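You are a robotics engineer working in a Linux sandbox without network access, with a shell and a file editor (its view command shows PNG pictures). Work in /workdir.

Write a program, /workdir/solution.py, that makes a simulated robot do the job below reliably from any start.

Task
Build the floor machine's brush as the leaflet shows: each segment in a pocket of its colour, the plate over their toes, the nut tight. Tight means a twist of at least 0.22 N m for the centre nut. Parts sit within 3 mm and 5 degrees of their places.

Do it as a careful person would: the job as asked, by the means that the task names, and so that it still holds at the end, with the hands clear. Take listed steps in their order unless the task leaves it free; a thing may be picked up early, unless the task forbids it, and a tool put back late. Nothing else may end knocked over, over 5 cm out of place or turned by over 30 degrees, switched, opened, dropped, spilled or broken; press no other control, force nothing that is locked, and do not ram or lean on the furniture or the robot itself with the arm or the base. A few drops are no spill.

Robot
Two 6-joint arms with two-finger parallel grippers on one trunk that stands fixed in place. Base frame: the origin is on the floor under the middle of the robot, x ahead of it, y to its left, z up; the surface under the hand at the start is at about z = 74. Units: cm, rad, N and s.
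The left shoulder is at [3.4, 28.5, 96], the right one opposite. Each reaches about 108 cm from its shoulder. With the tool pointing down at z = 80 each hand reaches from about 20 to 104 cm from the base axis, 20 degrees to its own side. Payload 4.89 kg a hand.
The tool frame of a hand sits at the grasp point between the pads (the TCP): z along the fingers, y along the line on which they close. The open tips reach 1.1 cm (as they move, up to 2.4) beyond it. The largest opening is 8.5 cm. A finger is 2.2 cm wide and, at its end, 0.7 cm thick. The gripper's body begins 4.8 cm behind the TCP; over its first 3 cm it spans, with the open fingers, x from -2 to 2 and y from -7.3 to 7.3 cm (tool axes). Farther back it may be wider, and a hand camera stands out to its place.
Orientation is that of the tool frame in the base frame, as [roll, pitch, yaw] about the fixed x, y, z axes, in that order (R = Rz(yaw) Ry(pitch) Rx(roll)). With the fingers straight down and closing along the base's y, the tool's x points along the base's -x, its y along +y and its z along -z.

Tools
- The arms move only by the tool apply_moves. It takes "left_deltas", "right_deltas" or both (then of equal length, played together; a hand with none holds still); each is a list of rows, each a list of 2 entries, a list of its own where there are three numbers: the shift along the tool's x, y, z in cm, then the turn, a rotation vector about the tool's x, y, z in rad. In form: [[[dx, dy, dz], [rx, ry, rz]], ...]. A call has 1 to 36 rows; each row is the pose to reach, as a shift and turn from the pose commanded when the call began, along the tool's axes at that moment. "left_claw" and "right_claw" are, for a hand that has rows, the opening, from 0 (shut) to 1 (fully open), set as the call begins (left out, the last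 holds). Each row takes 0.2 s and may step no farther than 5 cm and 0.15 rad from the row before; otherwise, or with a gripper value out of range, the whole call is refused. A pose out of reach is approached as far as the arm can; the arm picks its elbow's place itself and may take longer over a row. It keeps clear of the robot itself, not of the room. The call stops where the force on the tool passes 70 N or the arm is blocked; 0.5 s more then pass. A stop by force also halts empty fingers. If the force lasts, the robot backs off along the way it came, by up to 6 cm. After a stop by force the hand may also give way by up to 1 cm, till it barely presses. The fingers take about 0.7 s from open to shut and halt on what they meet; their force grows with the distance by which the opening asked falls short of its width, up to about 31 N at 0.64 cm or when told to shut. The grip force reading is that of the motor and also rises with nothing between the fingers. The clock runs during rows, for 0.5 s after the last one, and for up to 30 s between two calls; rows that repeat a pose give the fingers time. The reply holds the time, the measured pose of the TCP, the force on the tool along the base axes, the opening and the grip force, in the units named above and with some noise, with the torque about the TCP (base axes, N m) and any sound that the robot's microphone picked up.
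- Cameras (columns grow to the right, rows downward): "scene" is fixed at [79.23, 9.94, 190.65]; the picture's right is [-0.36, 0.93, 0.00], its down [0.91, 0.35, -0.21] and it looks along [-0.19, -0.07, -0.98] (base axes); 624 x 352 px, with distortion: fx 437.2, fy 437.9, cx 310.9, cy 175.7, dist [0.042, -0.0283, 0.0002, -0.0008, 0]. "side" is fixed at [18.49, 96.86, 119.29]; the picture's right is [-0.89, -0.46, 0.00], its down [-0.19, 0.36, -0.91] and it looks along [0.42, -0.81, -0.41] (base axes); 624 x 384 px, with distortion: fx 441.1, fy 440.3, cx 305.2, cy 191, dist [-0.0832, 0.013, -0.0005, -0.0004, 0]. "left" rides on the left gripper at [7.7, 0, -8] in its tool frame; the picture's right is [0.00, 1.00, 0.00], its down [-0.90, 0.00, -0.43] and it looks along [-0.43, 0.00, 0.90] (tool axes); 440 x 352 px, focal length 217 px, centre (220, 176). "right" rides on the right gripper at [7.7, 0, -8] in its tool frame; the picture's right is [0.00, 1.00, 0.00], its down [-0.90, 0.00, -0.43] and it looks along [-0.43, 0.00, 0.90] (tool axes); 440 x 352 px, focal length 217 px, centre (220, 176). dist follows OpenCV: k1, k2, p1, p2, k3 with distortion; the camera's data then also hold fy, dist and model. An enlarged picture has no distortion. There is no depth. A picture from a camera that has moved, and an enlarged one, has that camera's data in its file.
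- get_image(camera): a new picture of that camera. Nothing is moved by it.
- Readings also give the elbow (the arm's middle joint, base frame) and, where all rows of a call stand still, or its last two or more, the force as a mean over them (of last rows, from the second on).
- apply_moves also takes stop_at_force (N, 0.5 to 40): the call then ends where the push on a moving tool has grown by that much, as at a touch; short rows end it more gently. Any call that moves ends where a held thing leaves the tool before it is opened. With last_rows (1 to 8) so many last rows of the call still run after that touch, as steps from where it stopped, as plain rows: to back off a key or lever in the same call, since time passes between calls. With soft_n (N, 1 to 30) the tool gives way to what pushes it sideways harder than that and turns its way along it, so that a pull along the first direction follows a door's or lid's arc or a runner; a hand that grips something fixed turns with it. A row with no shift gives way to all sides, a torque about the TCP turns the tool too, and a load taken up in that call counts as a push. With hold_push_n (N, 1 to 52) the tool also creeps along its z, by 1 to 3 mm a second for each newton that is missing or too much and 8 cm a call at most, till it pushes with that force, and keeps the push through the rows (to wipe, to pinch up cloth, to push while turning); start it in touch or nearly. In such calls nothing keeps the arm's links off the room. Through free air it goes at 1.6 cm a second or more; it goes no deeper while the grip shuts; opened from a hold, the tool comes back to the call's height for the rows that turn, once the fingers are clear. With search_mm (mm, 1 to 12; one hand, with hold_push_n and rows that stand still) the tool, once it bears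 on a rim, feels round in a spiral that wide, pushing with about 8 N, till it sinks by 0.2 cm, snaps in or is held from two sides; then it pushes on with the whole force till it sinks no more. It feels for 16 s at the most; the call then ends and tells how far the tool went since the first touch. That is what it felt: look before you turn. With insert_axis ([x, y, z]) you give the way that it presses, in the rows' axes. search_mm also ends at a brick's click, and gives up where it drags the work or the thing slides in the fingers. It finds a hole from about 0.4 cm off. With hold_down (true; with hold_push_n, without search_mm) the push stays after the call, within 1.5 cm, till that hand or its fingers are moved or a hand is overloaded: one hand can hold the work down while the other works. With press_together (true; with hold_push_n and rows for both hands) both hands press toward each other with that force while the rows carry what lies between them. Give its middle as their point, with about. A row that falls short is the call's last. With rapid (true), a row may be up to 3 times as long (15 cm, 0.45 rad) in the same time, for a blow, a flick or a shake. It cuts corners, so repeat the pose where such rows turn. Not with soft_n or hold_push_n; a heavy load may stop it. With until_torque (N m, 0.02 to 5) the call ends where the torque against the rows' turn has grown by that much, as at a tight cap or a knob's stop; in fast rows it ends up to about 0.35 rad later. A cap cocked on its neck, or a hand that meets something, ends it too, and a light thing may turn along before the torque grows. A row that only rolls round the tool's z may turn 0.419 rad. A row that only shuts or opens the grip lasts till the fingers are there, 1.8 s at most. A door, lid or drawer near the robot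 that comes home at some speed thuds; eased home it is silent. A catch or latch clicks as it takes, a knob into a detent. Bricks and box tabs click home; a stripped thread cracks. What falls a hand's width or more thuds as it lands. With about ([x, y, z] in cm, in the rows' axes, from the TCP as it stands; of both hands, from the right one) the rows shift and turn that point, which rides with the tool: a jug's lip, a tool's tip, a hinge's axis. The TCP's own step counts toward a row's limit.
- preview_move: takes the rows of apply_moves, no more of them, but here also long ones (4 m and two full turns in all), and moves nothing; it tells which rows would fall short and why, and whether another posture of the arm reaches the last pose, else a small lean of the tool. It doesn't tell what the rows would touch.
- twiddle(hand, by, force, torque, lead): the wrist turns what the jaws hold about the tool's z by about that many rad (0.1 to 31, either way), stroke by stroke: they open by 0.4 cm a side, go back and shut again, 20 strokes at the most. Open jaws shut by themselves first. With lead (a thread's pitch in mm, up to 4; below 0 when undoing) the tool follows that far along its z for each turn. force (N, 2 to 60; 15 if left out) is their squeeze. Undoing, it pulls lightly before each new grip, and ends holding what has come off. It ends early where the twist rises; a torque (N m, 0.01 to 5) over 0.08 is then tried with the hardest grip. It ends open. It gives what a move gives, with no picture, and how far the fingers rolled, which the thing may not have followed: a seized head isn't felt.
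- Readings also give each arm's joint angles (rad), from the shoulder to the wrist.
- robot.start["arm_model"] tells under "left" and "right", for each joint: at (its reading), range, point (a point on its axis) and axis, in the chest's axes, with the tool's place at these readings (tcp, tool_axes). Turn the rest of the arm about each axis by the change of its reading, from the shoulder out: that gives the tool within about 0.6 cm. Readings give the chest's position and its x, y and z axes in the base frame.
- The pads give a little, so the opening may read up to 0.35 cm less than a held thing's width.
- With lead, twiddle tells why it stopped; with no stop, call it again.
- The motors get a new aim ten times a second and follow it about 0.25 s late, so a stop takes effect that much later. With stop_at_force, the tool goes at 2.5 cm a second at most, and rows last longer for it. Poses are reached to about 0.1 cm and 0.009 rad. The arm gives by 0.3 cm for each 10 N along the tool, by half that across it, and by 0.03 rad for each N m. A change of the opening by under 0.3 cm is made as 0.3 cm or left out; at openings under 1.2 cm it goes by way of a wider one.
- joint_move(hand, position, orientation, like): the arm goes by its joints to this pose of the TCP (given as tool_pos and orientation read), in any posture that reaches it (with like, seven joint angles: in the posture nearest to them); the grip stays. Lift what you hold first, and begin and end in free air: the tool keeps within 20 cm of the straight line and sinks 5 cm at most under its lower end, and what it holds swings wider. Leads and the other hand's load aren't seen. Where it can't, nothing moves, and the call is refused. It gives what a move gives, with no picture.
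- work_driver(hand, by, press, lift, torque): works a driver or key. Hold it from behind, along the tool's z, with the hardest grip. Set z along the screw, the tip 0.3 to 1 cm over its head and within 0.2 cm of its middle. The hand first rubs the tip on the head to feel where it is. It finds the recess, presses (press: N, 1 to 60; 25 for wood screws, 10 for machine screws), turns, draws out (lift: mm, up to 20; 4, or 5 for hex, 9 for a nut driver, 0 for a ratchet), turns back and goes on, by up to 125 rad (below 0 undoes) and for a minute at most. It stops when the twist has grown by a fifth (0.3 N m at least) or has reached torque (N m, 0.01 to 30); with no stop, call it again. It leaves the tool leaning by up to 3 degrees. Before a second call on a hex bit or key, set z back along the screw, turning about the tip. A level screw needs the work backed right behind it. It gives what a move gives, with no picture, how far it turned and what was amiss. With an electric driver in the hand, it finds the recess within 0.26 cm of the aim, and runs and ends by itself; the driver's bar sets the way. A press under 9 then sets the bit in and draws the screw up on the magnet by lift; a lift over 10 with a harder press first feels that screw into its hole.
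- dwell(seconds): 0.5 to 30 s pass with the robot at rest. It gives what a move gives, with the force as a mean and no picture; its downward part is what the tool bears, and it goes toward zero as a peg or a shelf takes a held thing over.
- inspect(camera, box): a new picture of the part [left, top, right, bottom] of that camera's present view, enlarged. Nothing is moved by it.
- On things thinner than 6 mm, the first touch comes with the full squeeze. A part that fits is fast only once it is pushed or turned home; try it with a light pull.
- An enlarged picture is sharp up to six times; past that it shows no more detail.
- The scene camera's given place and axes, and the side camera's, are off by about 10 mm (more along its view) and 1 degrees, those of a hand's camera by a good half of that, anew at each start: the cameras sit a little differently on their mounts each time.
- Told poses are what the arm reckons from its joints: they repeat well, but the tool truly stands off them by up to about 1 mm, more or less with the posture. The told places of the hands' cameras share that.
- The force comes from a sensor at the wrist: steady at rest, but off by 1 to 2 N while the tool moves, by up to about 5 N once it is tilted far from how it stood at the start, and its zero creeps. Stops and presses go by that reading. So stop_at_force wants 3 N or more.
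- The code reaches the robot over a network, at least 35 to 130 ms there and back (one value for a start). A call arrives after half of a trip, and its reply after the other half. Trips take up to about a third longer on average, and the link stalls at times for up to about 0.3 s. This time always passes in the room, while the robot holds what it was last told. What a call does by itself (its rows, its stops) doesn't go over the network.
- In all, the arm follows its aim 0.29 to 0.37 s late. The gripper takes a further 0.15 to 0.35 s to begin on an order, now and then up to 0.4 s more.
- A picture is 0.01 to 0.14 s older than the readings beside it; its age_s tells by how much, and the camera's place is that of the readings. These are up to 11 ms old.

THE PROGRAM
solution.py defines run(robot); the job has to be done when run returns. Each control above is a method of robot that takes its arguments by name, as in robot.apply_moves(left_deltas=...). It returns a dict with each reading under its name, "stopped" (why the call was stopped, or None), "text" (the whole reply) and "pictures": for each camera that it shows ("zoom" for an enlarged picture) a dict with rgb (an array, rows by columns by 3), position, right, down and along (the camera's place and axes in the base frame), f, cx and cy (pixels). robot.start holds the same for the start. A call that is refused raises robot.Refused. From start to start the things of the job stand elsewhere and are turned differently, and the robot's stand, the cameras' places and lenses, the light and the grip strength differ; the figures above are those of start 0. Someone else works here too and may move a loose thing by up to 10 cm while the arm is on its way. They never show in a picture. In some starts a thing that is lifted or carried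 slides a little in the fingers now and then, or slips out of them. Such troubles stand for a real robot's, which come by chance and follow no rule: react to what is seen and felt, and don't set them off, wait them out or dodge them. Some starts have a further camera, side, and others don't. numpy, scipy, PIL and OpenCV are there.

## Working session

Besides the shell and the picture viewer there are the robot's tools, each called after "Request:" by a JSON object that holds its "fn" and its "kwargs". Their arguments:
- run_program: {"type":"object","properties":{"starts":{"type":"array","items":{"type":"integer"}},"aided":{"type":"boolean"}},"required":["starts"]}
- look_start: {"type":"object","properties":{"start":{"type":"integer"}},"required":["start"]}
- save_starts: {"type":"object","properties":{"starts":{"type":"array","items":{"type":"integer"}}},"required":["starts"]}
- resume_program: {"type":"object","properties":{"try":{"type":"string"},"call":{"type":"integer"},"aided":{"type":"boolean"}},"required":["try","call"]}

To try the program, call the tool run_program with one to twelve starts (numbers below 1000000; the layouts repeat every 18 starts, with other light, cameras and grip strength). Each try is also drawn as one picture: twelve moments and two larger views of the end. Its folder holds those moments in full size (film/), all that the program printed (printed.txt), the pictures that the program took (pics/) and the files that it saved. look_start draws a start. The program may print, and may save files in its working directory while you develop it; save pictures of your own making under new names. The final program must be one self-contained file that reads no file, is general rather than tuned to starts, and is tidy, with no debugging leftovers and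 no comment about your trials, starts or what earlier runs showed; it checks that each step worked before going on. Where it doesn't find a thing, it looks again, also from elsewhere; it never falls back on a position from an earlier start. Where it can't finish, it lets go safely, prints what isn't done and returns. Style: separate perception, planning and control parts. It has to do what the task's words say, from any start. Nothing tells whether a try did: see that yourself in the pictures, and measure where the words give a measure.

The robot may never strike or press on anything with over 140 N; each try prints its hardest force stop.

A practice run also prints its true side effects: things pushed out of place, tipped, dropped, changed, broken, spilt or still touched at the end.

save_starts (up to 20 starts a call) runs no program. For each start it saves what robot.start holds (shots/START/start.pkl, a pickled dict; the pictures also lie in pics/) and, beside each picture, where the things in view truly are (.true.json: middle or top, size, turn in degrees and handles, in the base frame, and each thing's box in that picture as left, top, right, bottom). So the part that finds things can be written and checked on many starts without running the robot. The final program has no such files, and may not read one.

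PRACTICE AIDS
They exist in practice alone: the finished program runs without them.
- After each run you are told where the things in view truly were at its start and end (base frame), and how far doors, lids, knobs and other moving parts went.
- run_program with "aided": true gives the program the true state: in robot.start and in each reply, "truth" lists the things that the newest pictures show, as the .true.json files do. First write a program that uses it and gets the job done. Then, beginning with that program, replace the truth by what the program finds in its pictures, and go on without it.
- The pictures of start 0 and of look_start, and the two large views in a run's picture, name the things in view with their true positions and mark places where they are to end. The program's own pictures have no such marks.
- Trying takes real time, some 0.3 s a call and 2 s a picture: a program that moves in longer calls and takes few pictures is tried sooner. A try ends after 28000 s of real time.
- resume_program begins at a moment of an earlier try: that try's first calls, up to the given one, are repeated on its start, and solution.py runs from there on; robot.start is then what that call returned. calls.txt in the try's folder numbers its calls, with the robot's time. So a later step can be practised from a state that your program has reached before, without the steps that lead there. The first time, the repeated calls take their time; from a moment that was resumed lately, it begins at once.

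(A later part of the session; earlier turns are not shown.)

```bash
        world = self.world
        self.view(arm, world.disc[:3, 3], 40, 0.1)
        picture = arm.look()
        disc = self.rough_disc(picture)
        if disc is not None:
            fits = [fit_outline([picture], disc_shapes(world.filled), disc @ level_pose(0, 0, 0, quarters * math.pi / 2),
                                (2, 2, 0, 0, 0, 0.2), 1.5) for quarters in (0, 1, -1, 2)]
            world.disc = max(fits, key=lambda fit: round(fit.support("mark", "block"), 1)).pose

    def less_leaflet(self, picture):
        return picture.without(placed([LEAFLET_BOARD], self.world.leaflet))

    def standing_parts(self, picture, kind):
        """The parts of this kind that a picture shows standing on the table."""
        world = self.world
        picture = self.less_leaflet(picture).without(placed(disc_shapes(world.filled)[1:], world.disc))
        return [part for part in find_parts(picture, kind, world.table) if spacing(part.pose, world.disc) > DISC_RADIUS]

    def list_parts(self, pictures):
        parts = [part for picture in pictures for kind in KINDS for part in self.standing_parts(picture, kind)]
        for part in sorted(parts, key=lambda part: (not part.is_segment, -part.rating)):
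            self.world.note(part)

    def evidence(self, picture, kind, ignored=None):
        return Evidence(self.less_leaflet(picture), kind, self.world.shapes(ignored))

    def search(self, kind):
        """Looks all over the table and the disc till no part of this kind is missing."""
        world = self.world
        sides = (1, -1) if self.busy_side == "left" else (-1, 1)
        offsets = [(x, side * y) for side in sides for x, y in ((-8, 22), (-5, 45), (18, 45), (18, 25))]
        for x, y in [*offsets, (0, 0), (-20, 0)]:
            if world.lacks(kind):
                self.scan(kind, world.disc[:3, 3] + (x, y, 0))
        if world.lacks(kind):
            self.survey(self.engage(self.busy_side), kind, world.disc[:3, 3] + 3 * UP, [])

    def scan(self, kind, place, doubtful=False):
        """Looks down on a place and surveys what lies there unaccounted for."""
        world = self.world
        arm = self.engage(self.busy_side if doubtful or abs(place[1]) < 12 else "left" if place[1] > 0 else "right")
        self.rise(arm, LIFT + 6)
        try:
            self.view_from(arm, (*place[:2], world.table), 34, 0.0, 0.1)
        except Setback:
            return
        picture = arm.look()
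        self.measure_disc(arm, [picture], "rim")
        world.loose = [part for part in world.loose if not is_gone(picture, part)]
        for sought in dict.fromkeys((kind, *COLOURS)):
            spots = [part.middle for part in self.standing_parts(picture, sought) if sought not in COLOURS]
            for spot in spots + self.evidence(picture, sought).spots(world.table, world.disc):
                nearby = doubtful and sought in COLOURS and np.linalg.norm(spot[:2] - place[:2]) < 12
                if nearby or world.lacks(sought):
                    self.survey(arm, sought, spot, [picture])

    def survey(self, arm, kind, spot, pictures):
        """Looks at a spot from three sides and takes in the part that lies there, if one does."""
        if abs(spot[1]) > 25:
            arm = self.engage("left" if spot[1] > 0 else "right")
        for turn in (0.0, -1.9, 1.9):
            try:
                self.view_from(arm, spot, 24, turn, -0.25)
            except Setback:
                continue
            pictures = [*pictures, arm.look()]
        if len(pictures) > 1:
            part = locate_part([self.evidence(picture, kind) for picture in pictures], kind, spot, self.world.table)
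            if part is not None:
                self.world.note_surveyed(part)

    # ---- Taking parts up and setting them down ----

    def lose_track(self, part, reason):
        """Forgets where the part is, and returns a setback that has it sought."""
        self.world.loose.remove(part)
        return Setback(reason, (part.kind, part.middle))

    def sight_part(self, arm):
        """Hovers over the part till it shows where expected, and fits the plan to it as seen there."""
        world = self.world
        for _ in range(4):
            part = self.plan.part
            self.go(arm, self.plan.hover, self.plan.grip.opening)
            picture = arm.look()
            if part.surveyed:
                if self.evidence(picture, part.kind, part).rate(part) < 0.5:
                    break
                return
            seen = min(self.standing_parts(picture, part.kind), key=lambda other: spacing(other.pose, part.pose), default=None)
            if seen is None or spacing(seen.pose, part.pose) > 2.5:
                break
            if not part.is_segment:
                seen.pose = level_pose(*seen.pose[:3, 3], yaw_of(part.pose))
            world.loose[world.loose.index(part)] = seen
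            self.plan = replace(self.plan, part=seen)
            if spacing(seen.pose, part.pose) < 1.2 and angle_between(seen.pose, part.pose) < 0.2:
                if self.planner.pick_cost(self.plan) < math.inf:
                    return
            plan = self.planner.plan(seen, self.plan.pocket)
            if plan is None or plan.side != arm.side:
                raise Setback("it lies otherwise than it seemed")
            self.plan = plan
        raise self.lose_track(self.plan.part, "it is not where it was")

    def pick_up(self, arm):
        plan = self.plan
        arm.shift_to(plan.grasp @ make_pose((0, 0, -6)))
        touched = arm.feel_to(plan.grasp, 6, 0.35)
        if touched or not arm.take(plan.grip):
            arm.set_fingers(plan.grip.opening)
            arm.shift_to(plan.hover)
            raise self.lose_track(plan.part, "the fingers met something" if touched else "the fingers missed it")
        self.world.loose.remove(plan.part)
        arm.shift_to(plan.lifted)

    def set_down(self, arm):
        """Lays the held part on a free spot of the table."""
        self.rise(arm)
        spot = self.planner.free_spot(self.plan)
        if spot is None:
            raise Unfinished("there is no free spot to set a part down")
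        part, goal = Part(arm.load.kind, spot), spot @ self.plan.grip.held
        self.go(arm, shifted(goal, LIFT * UP))
        arm.shift_to(shifted(goal, 2.5 * UP))
        arm.feel_to(shifted(goal, -0.9 * UP), 4, 0.15)
        arm.release()
        if self.plan.part.fallen:
            self.doubts.append((part.kind, part.middle))
        else:
            self.world.note(part)
        arm.shift_to(arm.pose @ make_pose((0, 0, -LIFT)))

    def let_go(self, arm):
        """Lowers the held part onto whatever is under it and opens the fingers."""
        arm.feel_to(shifted(arm.pose, (self.world.table + 2 - arm.pose[2, 3]) * UP), 4, 0.5)
        arm.release()

    def free_hands(self):
        for arm in self.arms.values():
            if arm.load is not None:
                self.set_down(arm)

    # ---- Fitting parts ----

    def measure_hold(self, arm, picture):
        """Finds where the part sits in the fingers, and makes sure that it has not slid far."""
        planned = picture.tool @ np.linalg.inv(self.plan.grip.held)
        fit = fit_held(picture, arm.load.kind, planned, (0.5, 0.5, 0, 0, 0, 0))
        slack = 0.4 if arm.load.is_segment else 0.18
        if fit.support("block", "toe", "hole", "ring") < 0.6 or spacing(fit.pose, planned) > slack:
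            raise Setback("it has slid in the fingers")
        arm.load.pose = relative(picture.tool, fit.pose)

    def press_home(self, arm, place, clear, slack):
        """Lowers the held part into its place from `clear` above, feeling for it if need be.

        Returns whether it then bears on something within `slack` of the right height.
        """
        goal = place @ np.linalg.inv(arm.load.pose)

        def press(force):
            return arm.feel_to(shifted(arm.pose, (goal[2, 3] - 0.9 - arm.pose[2, 3]) * UP), force, 0.15)

        self.go(arm, shifted(goal, max(self.world.table + LIFT - place[2, 3], clear + 3) * UP))
        arm.shift_to(shifted(goal, (clear + 1.5) * UP))
        arm.shift_to(shifted(goal, clear * UP), 0.8)
        arm.feel_to(shifted(goal, -0.7 * UP), 7, 0.15)
        if slack < arm.pose[2, 3] - goal[2, 3] < clear - 0.2:
            arm.feel_for_hole(9, 3)
            if arm.pose[2, 3] - goal[2, 3] > slack:
                press(12)
        return -0.4 < arm.pose[2, 3] - goal[2, 3] <= slack

    def fit_segment(self, arm):
        world, pocket = self.world, self.plan.pocket
        for _ in range(2):
            mark = transform(world.disc, mark_shape(pocket).corners.mean(axis=0))
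            self.view(arm, mark, 18.5, 0.05, world.disc @ seat(pocket) @ self.plan.grip.held)
            picture = arm.look(SEGMENT_WINDOW)
            self.measure_hold(arm, picture)
            if not self.measure_disc(arm, [picture], f"mark {pocket}"):
                self.find_disc_again(arm)
            elif self.press_home(arm, world.disc @ seat(pocket) @ make_pose((0.06, 0, 0)), 1.3, 0.15):
                arm.release()
                world.filled.add(pocket)
                self.check_segments(arm)
                return
            self.rise(arm)
        raise Setback("it would not go into its pocket")

    def check_segments(self, arm):
        """Looks down on the whole disc and makes sure that each filled pocket holds its segment."""
        world = self.world
        self.rise(arm)
        self.view(arm, world.disc[:3, 3], 34, 0.18)
        picture = arm.look()
        if not self.measure_disc(arm, [picture], "rim"):
            self.find_disc_again(arm)
            picture = arm.look()
        for pocket in sorted(world.filled):
            segment = world.seated(pocket)
            if not is_in_place(picture, segment):
                world.filled.remove(pocket)
                self.doubts.append((segment.kind, segment.middle))

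    def fit_on_stud(self, arm, height, clear, slack):
        """Puts the held plate or nut over the stud, down to this height above the disc's face."""
        world = self.world
        for _ in range(3):
            self.view(arm, world.disc[:3, 3], 27, 0.03 if arm.load.kind == "plate" else 0.2)
            self.measure_hold(arm, arm.look(FINGERS_WINDOW))
            if not self.measure_disc(arm, [arm.look()], "rim"):
                self.find_disc_again(arm)
                continue
            heading = yaw_of(arm.pose @ arm.load.pose)
            if self.press_home(arm, level_pose(*world.disc[:2, 3], world.disc[2, 3] + height, heading), clear, slack):
                return
            self.rise(arm)
        raise Setback("it would not go over the stud")

    def fit_plate(self, arm):
        self.fit_on_stud(arm, TOE_HEIGHT, STUD_HEIGHT - TOE_HEIGHT + 0.5, 0.25)
        arm.release()
        self.world.fitted.add("plate")
        self.rise(arm)

    def fit_nut(self, arm):
        """Starts the nut on the stud and screws it tight; backs it off and goes on if it binds too high."""
        start = STUD_HEIGHT - 0.6
        self.fit_on_stud(arm, start, 1.1, 0.3)
        top, travel = arm.pose[2, 3], start - TOE_HEIGHT - PLATE_HEIGHT
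        for _ in range(3):
            tight = self.screw_down(arm, top, travel)
            gap = self.gap_under_nut(arm)
            if tight and abs(gap) < 0.25:
                self.world.fitted.add("nut")
                return
            if gap < -0.25:
                raise Setback("it is not on the stud", ("nut", self.world.disc[:3, 3]))
            arm.twist(-7, 1.0)
            top, travel = arm.pose[2, 3], gap + 0.14
        raise Unfinished("the nut did not come tight")

    def screw_down(self, arm, top, travel):
        """Turns the nut, following it down from `top`; returns whether it stood firm against the torque."""
        turned = 0.0
        for _ in range(6):
            rolled, met = arm.twist(20, TIGHT_TORQUE)
            if met and rolled < 0.5:
                return True
            turned += rolled
            sunk = min(turned / (2 * math.pi) * THREAD_PITCH_MM / 10, travel)
            arm.shift_to(shifted(arm.pose, (top - sunk - arm.pose[2, 3]) * UP))
        return False

    def gap_under_nut(self, arm):
        """Feels for the nut's top with shut fingers, and goes back round it."""
        around, opening = arm.pose, arm.width
        above = shifted(around, 3 * UP)
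        arm.shift_to(above)
        arm.set_fingers(0)
        arm.feel_to(around, 4, 0.15)
        tips = arm.pose[2, 3] - tip_reach(0) - self.world.disc[2, 3]
        arm.shift_to(above)
        arm.set_fingers(opening)
        arm.shift_to(around, 0.8)
        return tips - TOE_HEIGHT - PLATE_HEIGHT - NUT_HEIGHT


def run(robot):
    job = Job(robot)
    try:
        job.build()
    except (Unfinished, Setback, robot.Refused) as trouble:
        print(f"Stopped: {trouble}")
    finally:
        job.finish()
    missing = job.left_to_do()
    print("Not done: " + "; ".join(missing) if missing else "The brush is built.")
E
cat > dev/spy.py <<'E'


# ---------------------------------------------------------------- development tracer
import pickle as _pickle, time as _time, traceback as _traceback
np.set_printoptions(precision=2, suppress=True, linewidth=200)
_LOG, _TRACE, _STATE = [], [], {"n": 0, "t": 0, "truth": None, "pic": 0, "job": None, "picks": 0, "carry": 0}
_DROPS = None
def _show(T): return np.r_[T[:3, 3], turn_of(T)]
def _say(*a):
    _TRACE.append(f"[{_STATE['n']} {_STATE['t']:.0f}s] " + " ".join(str(x) for x in a))
def _near(word, pose):
    ts = [t for t in _STATE["truth"] or () if word in t["name"]]
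    t = min(ts, key=lambda t: np.hypot(*(pose[:2, 3] - t["centre"][:2])), default=None)
    return t and (t["centre"], t["yaw"], t["tilt"])
def _word(kind): return "segment" if kind in COLOURS else kind
def _pp(T): return f"({T[0,3]:.2f},{T[1,3]:.2f},{T[2,3]:.2f},{math.degrees(yaw_of(T)):.1f})"
def _pc(p):
    c = transform(p.pose, [0, 0, 2.55 if p.is_segment else 0.8])
    return f"({c[0]:.2f},{c[1]:.2f},{c[2]:.2f},y{math.degrees(yaw_of(p.pose)):.0f},t{math.degrees(math.acos(min(1, p.pose[2, 2]))):.0f})"
class _Spy:
    def __init__(self, robot):
        self._r = robot; self.start = robot.start; self.Refused = robot.Refused
        self._rng = np.random.default_rng(int(robot.start["pictures"]["left"]["rgb"].sum()) % 100000 + (_DROPS or {}).get("seed", 0))
        self._left = dict((_DROPS or {}).get("count", {}))
    def apply_moves(self, **k):
        job = _STATE["job"]; side = "left" if "left_deltas" in k else "right"; arm = job and job.arms[side]
        rows = k[side + "_deltas"]
        if _DROPS and arm and arm.load is not None and len(k) == 1 and not job.plan.part.fallen and self._left.get(arm.load.kind, 0) > 0 \
                and len(job.world.filled) >= _DROPS.get("filled", 0) and len(rows) > 4 and self._rng.random() < _DROPS["chance"]:
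            self._left[arm.load.kind] -= 1
            cut = int(self._rng.integers(1, len(rows) - 2)); lead = max(cut - 2, 0); first = np.eye(4)
            _say("DEVDROP", arm.load.kind, cut, len(rows))
            if lead:
                self._call("apply_moves", **{side + "_deltas": rows[:lead]}); first = make_pose(*rows[lead - 1])
            rest = [relative(first, make_pose(*row)) for row in rows[lead:lead + 5]]
            self._call("apply_moves", **{side + "_deltas": [[r[:3, 3].tolist(), turn_of(r).tolist()] for r in rest], side + "_claw": 0.75})
            self._call("apply_moves", **{side + "_deltas": [[(make_pose(turn=turn_of(arm.pose))[:3, :3].T @ (4 * UP)).tolist(), [0, 0, 0]]] * 3})
            return self._call("apply_moves", **{side + "_deltas": [STILL] * 5, side + "_claw": 0.0})
        return self._call("apply_moves", **k)
    def __getattr__(self, name):
        return lambda **k: self._call(name, **k)
    def _call(self, name, **k):
        rep = getattr(self._r, name)(**k)
        _STATE["n"] += 1; _STATE["t"] = rep.get("time", _STATE["t"])
        if rep.get("pictures"): _STATE["truth"] = rep.get("truth")
        _LOG.append((name, k, {a: b for a, b in rep.items() if a != "pictures"},
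                     {c: {a: (b if a != "rgb" else cv2.imencode(".png", b)[1]) for a, b in p.items()} for c, p in (rep.get("pictures") or {}).items()}))
        side = k.get("hand") or ("left" if "left_deltas" in k else "right")
        if name in ("apply_moves", "twiddle") and (rep["stopped"] or len(k) > 2):
            _say("  ", name, {a: b for a, b in k.items() if "deltas" not in a and a not in ("insert_axis", "hand", "lead")}, rep[side + "_tool_pos"], "w", rep[side + "_width"], (rep["stopped"] or "").replace("the force on the tool changed by as much as was asked; the commanded pose now lies on the row's line, as far along as the tool got", "force")[:110], rep.get("fingers rolled", ""))
        extra = [l for l in rep["text"].split("\n") if "sound" in l.lower() or "heard" in l.lower()]
        if extra: _say("   SOUND", extra)
        return rep
def _wrap(owner, name, after=None, before=None):
    inner = getattr(owner, name) if not isinstance(owner, dict) else owner[name]
    def outer(*a, **k):
        if before: before(*a, **k)
        result = inner(*a, **k)
        if after: after(result, *a, **k)
        return result
    owner.__setitem__(name, outer) if isinstance(owner, dict) else setattr(owner, name, outer)
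_SNAP = {}
def _snap(job, *a, **k): _SNAP[_STATE["n"]] = _pickle.dumps({key: [vars(p).copy() for p in v] if key == "loose" else v for key, v in vars(job.world).items()})
def _lean(T): return round(math.degrees(lean_of(T)))
_wrap(globals(), "calibrate_camera", lambda r, *a: _say("calib", np.round(_show(r[0]), 3).tolist(), _pp(r[1]), round(r[2], 2), _near("disc", r[1])))
_wrap(globals(), "fit_held", lambda r, pic, kind, guess, *a: _say("held", (100 * _show(relative(guess, r.pose)))[:2].round().astype(int), round(r.support("block", "toe", "hole", "ring"), 2), _pp(r.pose), _near(_word(kind), r.pose)))
_wrap(Job, "get_bearings", lambda r, job: _say("world", _pp(job.world.leaflet), [(p.kind, _pp(p.pose)) for p in job.world.loose]))
_wrap(globals(), "find_parts", lambda r, *a: _say("seen", [(p.kind, _pp(p.pose), round(float(p.rating), 2), _near(_word(p.kind), p.pose)) for p in r]) if r and _STATE.get("on") else None)
_wrap(Job, "get_bearings", lambda r, job: _STATE.update(on=True))
_wrap(Job, "scan", before=lambda job, kind, place, doubtful=False: _say("SCAN", kind, np.round(place[:2]), doubtful))
_wrap(Job, "survey", before=lambda job, arm, kind, spot, pics: _say("SURVEY", kind, np.round(spot, 1)))
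_wrap(Job, "evidence", before=_snap)
_wrap(Job, "advance", before=_snap)
_wrap(Planner, "next_plan", before=_snap)
_wrap(globals(), "locate_part", lambda r, *a: _say("LOCATED", r and (r.kind, _pc(r), round(float(r.rating), 2), _near(_word(r.kind), r.pose))))
_wrap(globals(), "is_in_place", lambda r, pic, part: _STATE.setdefault("inplace", []).append(round(float(pic.maps[part.kind][pic.cover(part.shapes) & (pic.inset > 0)].mean()), 2)))
_wrap(Job, "check_segments", lambda r, job, arm: _say("checked", _STATE.pop("inplace", None)))
_wrap(Job, "measure_disc", lambda r, job, *a: _say("disc", r, _pp(job.world.disc), _near("disc", job.world.disc)))
_wrap(Job, "sight_part", before=lambda job, arm: _say("PICK", job.plan.part.kind, _pc(job.plan.part), job.plan.side, "pocket", job.plan.pocket, "relay" * job.plan.relay, "w", job.plan.grip.width, "lean", _lean(job.plan.grasp), _lean(job.plan.rest @ job.plan.grip.held), "up" if job.plan.rest[2, 2] > 0.5 else "side", round(job.plan.cost, 1)))
_wrap(Arm, "take", lambda r, arm, grip: _say("took", r, arm.width) if not (r and grip.suits_assembly) else None)
_wrap(Planner, "free_spot", lambda r, *a: _say("spot", r is not None and _pp(r)))
_wrap(Job, "press_home", lambda r, job, arm, place, *a: _say("home", r, np.round(relative(place, arm.pose @ arm.load.pose)[:3, 3], 2)))
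_wrap(Job, "gap_under_nut", lambda r, *a: _say("nutgap", round(r, 2)))
_wrap(Arm, "feel_for_hole", before=lambda *a: _say("SPIRAL"))
_print = print
def print(*a):
    _print(*a); _say("SAY", *a)
_run = run
def run(robot):
    t0 = _time.time()
    _wrap(Job, "build", before=lambda job: _STATE.update(job=job))
    try:
        _run(_Spy(robot))
    except Exception:
        print(_traceback.format_exc()[-900:])
    open("trace.txt", "w").write("\n".join(_TRACE) + "\n")
    _pickle.dump({"log": _LOG, "snap": _SNAP, "arms": {s: (a.mount, a.tint) for s, a in _STATE["job"].arms.items()} if _STATE["job"] else None}, open("log.pkl", "wb"))
    print(f"calls {_STATE['n']} robot {_STATE['t']:.0f}s real {_time.time() - t0:.0f}s")
E
cat > dev/make.sh <<'E'
#!/bin/bash
cd /workdir; cat src/[0-9]_*.py > solution.py
if [ "$1" != final ]; then cat dev/spy.py >> solution.py; if [ -n "$1" ]; then echo "_DROPS = $1" >> solution.py; fi; fi
python -c "import ast;ast.parse(open('solution.py').read())"; python -m pyflakes solution.py 2>/dev/null; wc -l solution.py
E
cat > dev/t_rescue.py <<'E'
exec(open('/workdir/dev/load.py').read())
LAY=pickle.load(open('dev/layouts.pkl','rb')); rng=np.random.default_rng(1); chest=make_pose((0,0,96))
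for i,(T,leaf,model) in list(LAY.items())[:int(sys.argv[1])]:
    w=World(leaflet=leaf)
    for t in T:
        if 'disc' in t['name']: w.disc=level_pose(*t['centre'][:2],75.4,math.radians(t['yaw']))
        for k in ('plate','nut'):
            if k in t['name']: w.note(Part(k,level_pose(*t['centre'][:2],74)))
    for t,c in zip([t for t in T if 'segment' in t['name']],['red','blue']*4): w.note(Part(c,level_pose(*t['centre'][:2],74,math.radians(t['yaw']))))
    P=Planner(w,{h:Linkage(model[h],chest) for h in ('left','right')}); line=''; t0=time.time()
    direct=[P.plan(p,0) for p in w.loose]
    line+=' '.join('-' if d is None else f'{d.cost:.0f}' for d in direct)+' | '
    for part in [w.loose_of('red')[0],w.loose_of('blue')[-1],w.loose_of('nut')[0]]:
        w.loose.remove(part)
        pose=part.pose@make_pose((0,2.5 if part.is_segment else 0,1.5 if part.is_segment else 1.75),(1.62,0,0)); q=Part(part.kind,pose,fallen=True,surveyed=True)
        for _ in range(3):
            w.loose.append(q); p=P.relay_plan(q,0 if q.is_segment else None); w.loose.remove(q)
            if p is None: line+='NONE'; break
            spot=P.free_spot(p); line+=f'{p.side[0]}{p.cost:.0f}/w{p.grip.width}/{math.degrees(lean_of(p.grasp)):.0f}>{math.degrees(lean_of(p.rest@p.grip.held)):.0f}'
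            if spot is None: line+='NOSPOT'; break
            try:
                balls=hand_balls(p.grip.width,Part(q.kind,np.linalg.inv(p.grip.held)))
                line+=f"r{len(P.route(p.side,P.risen(p.side,p.lifted,balls,LIFT),shifted(spot@p.grip.held,LIFT*UP),balls))},"
            except Setback as e: line+='NOROUTE'
            if spot[2,2]>0.5: break
            q=Part(q.kind,spot,fallen=True)
        line+='  '; w.loose.append(part)
    print(i,line,f'{time.time()-t0:.0f}s')
E
dev/make.sh; python dev/t_rescue.py 18
```

```text
1881 solution.pyTraceback (most recent call last):
  File "/workdir/dev/t_rescue.py", line 17, in <module>
    w.loose.append(q); p=P.relay_plan(q,0 if q.is_segment else None); w.loose.remove(q)
                         ~~~~~~~~~~~~^^^^^^^^^^^^^^^^^^^^^^^^^^^^^^^
  File "all", line 1124, in relay_plan
    val = self.func(instance)
  File "all", line 850, in rests
  File "all", line 777, in lean_of
ValueError: math domain error
```

```bash
cd /workdir && wc -l src/*.py && cat src/0_head.py src/1_shapes.py
```

```text
   70 src/0_head.py
  141 src/1_shapes.py
  530 src/2_perception.py
  475 src/3_planning.py
  108 src/4_control.py
  459 src/5_job.py
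 1783 total
"""Builds the floor machine's brush in the leaflet's order: red segments, blue segments, plate, nut.

Lengths are in cm, angles in rad, forces in N; poses are 4 x 4 matrices in the base frame.
The file has five parts: the things' shapes, perception, planning, control and the job itself.
"""

import copy
import functools
import itertools
import math
from dataclasses import dataclass, field, replace

import cv2
import numpy as np
from scipy.optimize import least_squares
from scipy.spatial.transform import Rotation

UP = np.array([0.0, 0.0, 1.0])


def make_pose(position=(0, 0, 0), turn=(0, 0, 0)):
    """The pose with this position and this rotation vector."""
    pose = np.eye(4)
    pose[:3, :3] = Rotation.from_rotvec(turn).as_matrix()
    pose[:3, 3] = position
    return pose


def level_pose(x, y, z, yaw=0.0):
    return make_pose((x, y, z), (0, 0, yaw))


def shifted(pose, shift):
    """The pose moved along the base's axes."""
    return make_pose(shift) @ pose


def transform(pose, points):
    return np.asarray(points, float) @ pose[:3, :3].T + pose[:3, 3]


def relative(frame, pose):
    return np.linalg.solve(frame, pose)


def turn_of(pose):
    return Rotation.from_matrix(pose[:3, :3]).as_rotvec()


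def yaw_of(pose):
    return math.atan2(pose[1, 0], pose[0, 0])


def wrap(angle, period=2 * math.pi):
    return (angle + period / 2) % period - period / 2


def spacing(a, b):
    """The level distance between two poses."""
    return float(np.linalg.norm(a[:2, 3] - b[:2, 3]))


def angle_between(a, b):
    return float(np.linalg.norm(turn_of(relative(a, b))))


def unit(vector):
    return vector / np.linalg.norm(vector)


# ======================================================================================
# The things' shapes
# ======================================================================================
# Disc: origin in the middle of its upper face, x through a red pocket.
# Segment: origin under its middle, x from toe to heel. Plate and nut: origin under the hole.
# Leaflet: origin in the middle of its lower edge, x toward its stand.

NOMINAL_TABLE = 74.0
COLOURS = ("red", "blue")
KINDS = (*COLOURS, "plate", "nut")
POCKETS = range(8)
DISC_RADIUS, DISC_THICKNESS = 14.0, 1.4
MARK_RADIUS, SEAT_RADIUS = 9.5, 8.5
WALL_HEIGHT, TOE_HEIGHT, STUD_HEIGHT, STUD_RADIUS = 0.8, 0.8, 3.7, 0.4
SEGMENT_HEIGHT, BLOCK_MIDDLE = 5.1, 0.6
PLATE_RADIUS, PLATE_HEIGHT, BOSS_RADIUS, HOLE_RADIUS = 5.0, 1.6, 1.6, 0.43
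NUT_RADIUS, NUT_HEIGHT, BRASS_RADIUS = 1.8, 1.6, 0.6
THREAD_PITCH_MM = 1.25
FULL_OPENING = 8.53
LEAFLET_HALF_WIDTH, LEAFLET_HEIGHT, LEAFLET_SLANT, LEAFLET_DEPTH = 21.0, 26.5, 13.4, 19.3


@dataclass
class Shape:
    """A convex piece of a thing: its corners, what shows on either side of its outline, and
    how exactly that outline follows them."""

    name: str
    corners: np.ndarray
    inside: str = None
    outside: str = None
    sigma: float = 0.02


def box(x0, x1, half_width, z0, z1):
    return np.array(list(itertools.product((x0, x1), (-half_width, half_width), (z0, z1))), float)


def cylinder(radius, *heights, sides=72):
    angles = np.arange(sides) * 2 * math.pi / sides
    return np.array([(radius * math.cos(a), radius * math.sin(a), z) for z in heights for a in angles])


def placed(shapes, pose):
    return [replace(shape, corners=transform(pose, shape.corners)) for shape in shapes]


def segment_shapes(colour):
    return [
        Shape("block", box(-3.3, 4.48, 1.48, 0.03, 1.55), colour),
        Shape("toe", box(-4.48, -3.3, 0.98, 0.03, 0.75), colour),
        Shape("bristles", box(-2.9, 4.1, 1.1, 1.55, 4.9), colour, sigma=0.15),
    ]


def pocket_colour(pocket):
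    return COLOURS[pocket % 2]


def seat(pocket):
    """A seated segment's pose on the disc."""
    return level_pose(0, 0, 0, pocket * math.pi / 4) @ make_pose((SEAT_RADIUS, 0, 0))


def mark_shape(pocket):
    corners = box(MARK_RADIUS - 2.5, MARK_RADIUS + 2.5, 0.6, 0, 0)[::2]
    turned = transform(level_pose(0, 0, 0, pocket * math.pi / 4), corners)
    return Shape(f"mark {pocket}", turned, pocket_colour(pocket), "grey")


def disc_shapes(filled=()):
    """The disc with segments in the pockets named."""
    shapes = [Shape("rim", cylinder(DISC_RADIUS, -DISC_THICKNESS, -0.1), "grey", "table", 0.06)]
    for pocket in POCKETS:
        if pocket in filled:
            shapes += [replace(shape, name=f"{shape.name} {pocket}", sigma=max(shape.sigma, 0.1))
                       for shape in placed(segment_shapes(pocket_colour(pocket)), seat(pocket))]
        else:
            shapes.append(mark_shape(pocket))
    return shapes


PLATE_RIM = Shape("rim", cylinder(PLATE_RADIUS, 0.0, 0.3), "grey", "table", 0.1)
PLATE_HOLE = Shape("hole", cylinder(HOLE_RADIUS, PLATE_HEIGHT, sides=24), "shade")
NUT_BODY = Shape("body", cylinder(NUT_RADIUS, 0.0, NUT_HEIGHT, sides=32), "grey", "table", 0.12)
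NUT_RING = Shape("ring", cylinder(BRASS_RADIUS, NUT_HEIGHT, sides=24), "brass")
LEAFLET_BOARD = Shape("board", np.array([(u * LEAFLET_SLANT, v * LEAFLET_HALF_WIDTH, u * LEAFLET_HEIGHT)
                                         for u in (0, 1) for v in (-1, 1)]), "grey", "table", 0.2)


def tip_reach(opening):
    """How far the fingertips reach beyond the TCP at this opening."""
    return 2.43 - 1.36 * (opening / FULL_OPENING) ** 2.6


def hand_shapes(opening):
    """What the hand's camera sees of the gripper, in the tool's frame."""
    tip = tip_reach(opening)
    pad = box(-1.15, 1.15, 0.45, tip - 3.83, tip + 0.02) + (0, opening / 2 + 0.4, 0)
    linkage = np.vstack([box(-1.35, 1.35, 1.0, tip - 3.93, tip - 3.93) + (0, opening / 2 + 0.6, 0),
                         box(-1.9, 1.9, 2.4, -5.5, -5.5) + (0, opening / 4 + 3, 0)])
    return [Shape("body", box(-2, 2, 4, -7, -5.5))] + [
        Shape("finger", corners * (1, side, 1)) for corners in (pad, linkage) for side in (-1, 1)]


def shapes_of(kind):
    return {"plate": [PLATE_RIM], "nut": [NUT_BODY, NUT_RING]}.get(kind) or segment_shapes(kind)


def middle_of(kind):
    """The middle of a part's bulk, in its own frame."""
    middles = {"plate": (0, 0, 0.15), "nut": (0, 0, NUT_HEIGHT / 2)}
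    return np.array(middles.get(kind, (BLOCK_MIDDLE, 0, SEGMENT_HEIGHT / 2)))


@dataclass(eq=False)
class Part:
    """A loose part: its kind ("red", "blue", "plate" or "nut"), where it lies, and how well it was seen.

    It is `surveyed` if several pictures gave its pose, and `fallen` unless it stands upright on the table.
    """

    kind: str
    pose: np.ndarray
    rating: float = math.inf
    surveyed: bool = False
    fallen: bool = False

    @property
    def is_segment(self):
        return self.kind in COLOURS

    @property
    def middle(self):
        return transform(self.pose, middle_of(self.kind))

    @property
    def shapes(self):
        return placed(shapes_of(self.kind), self.pose)
```

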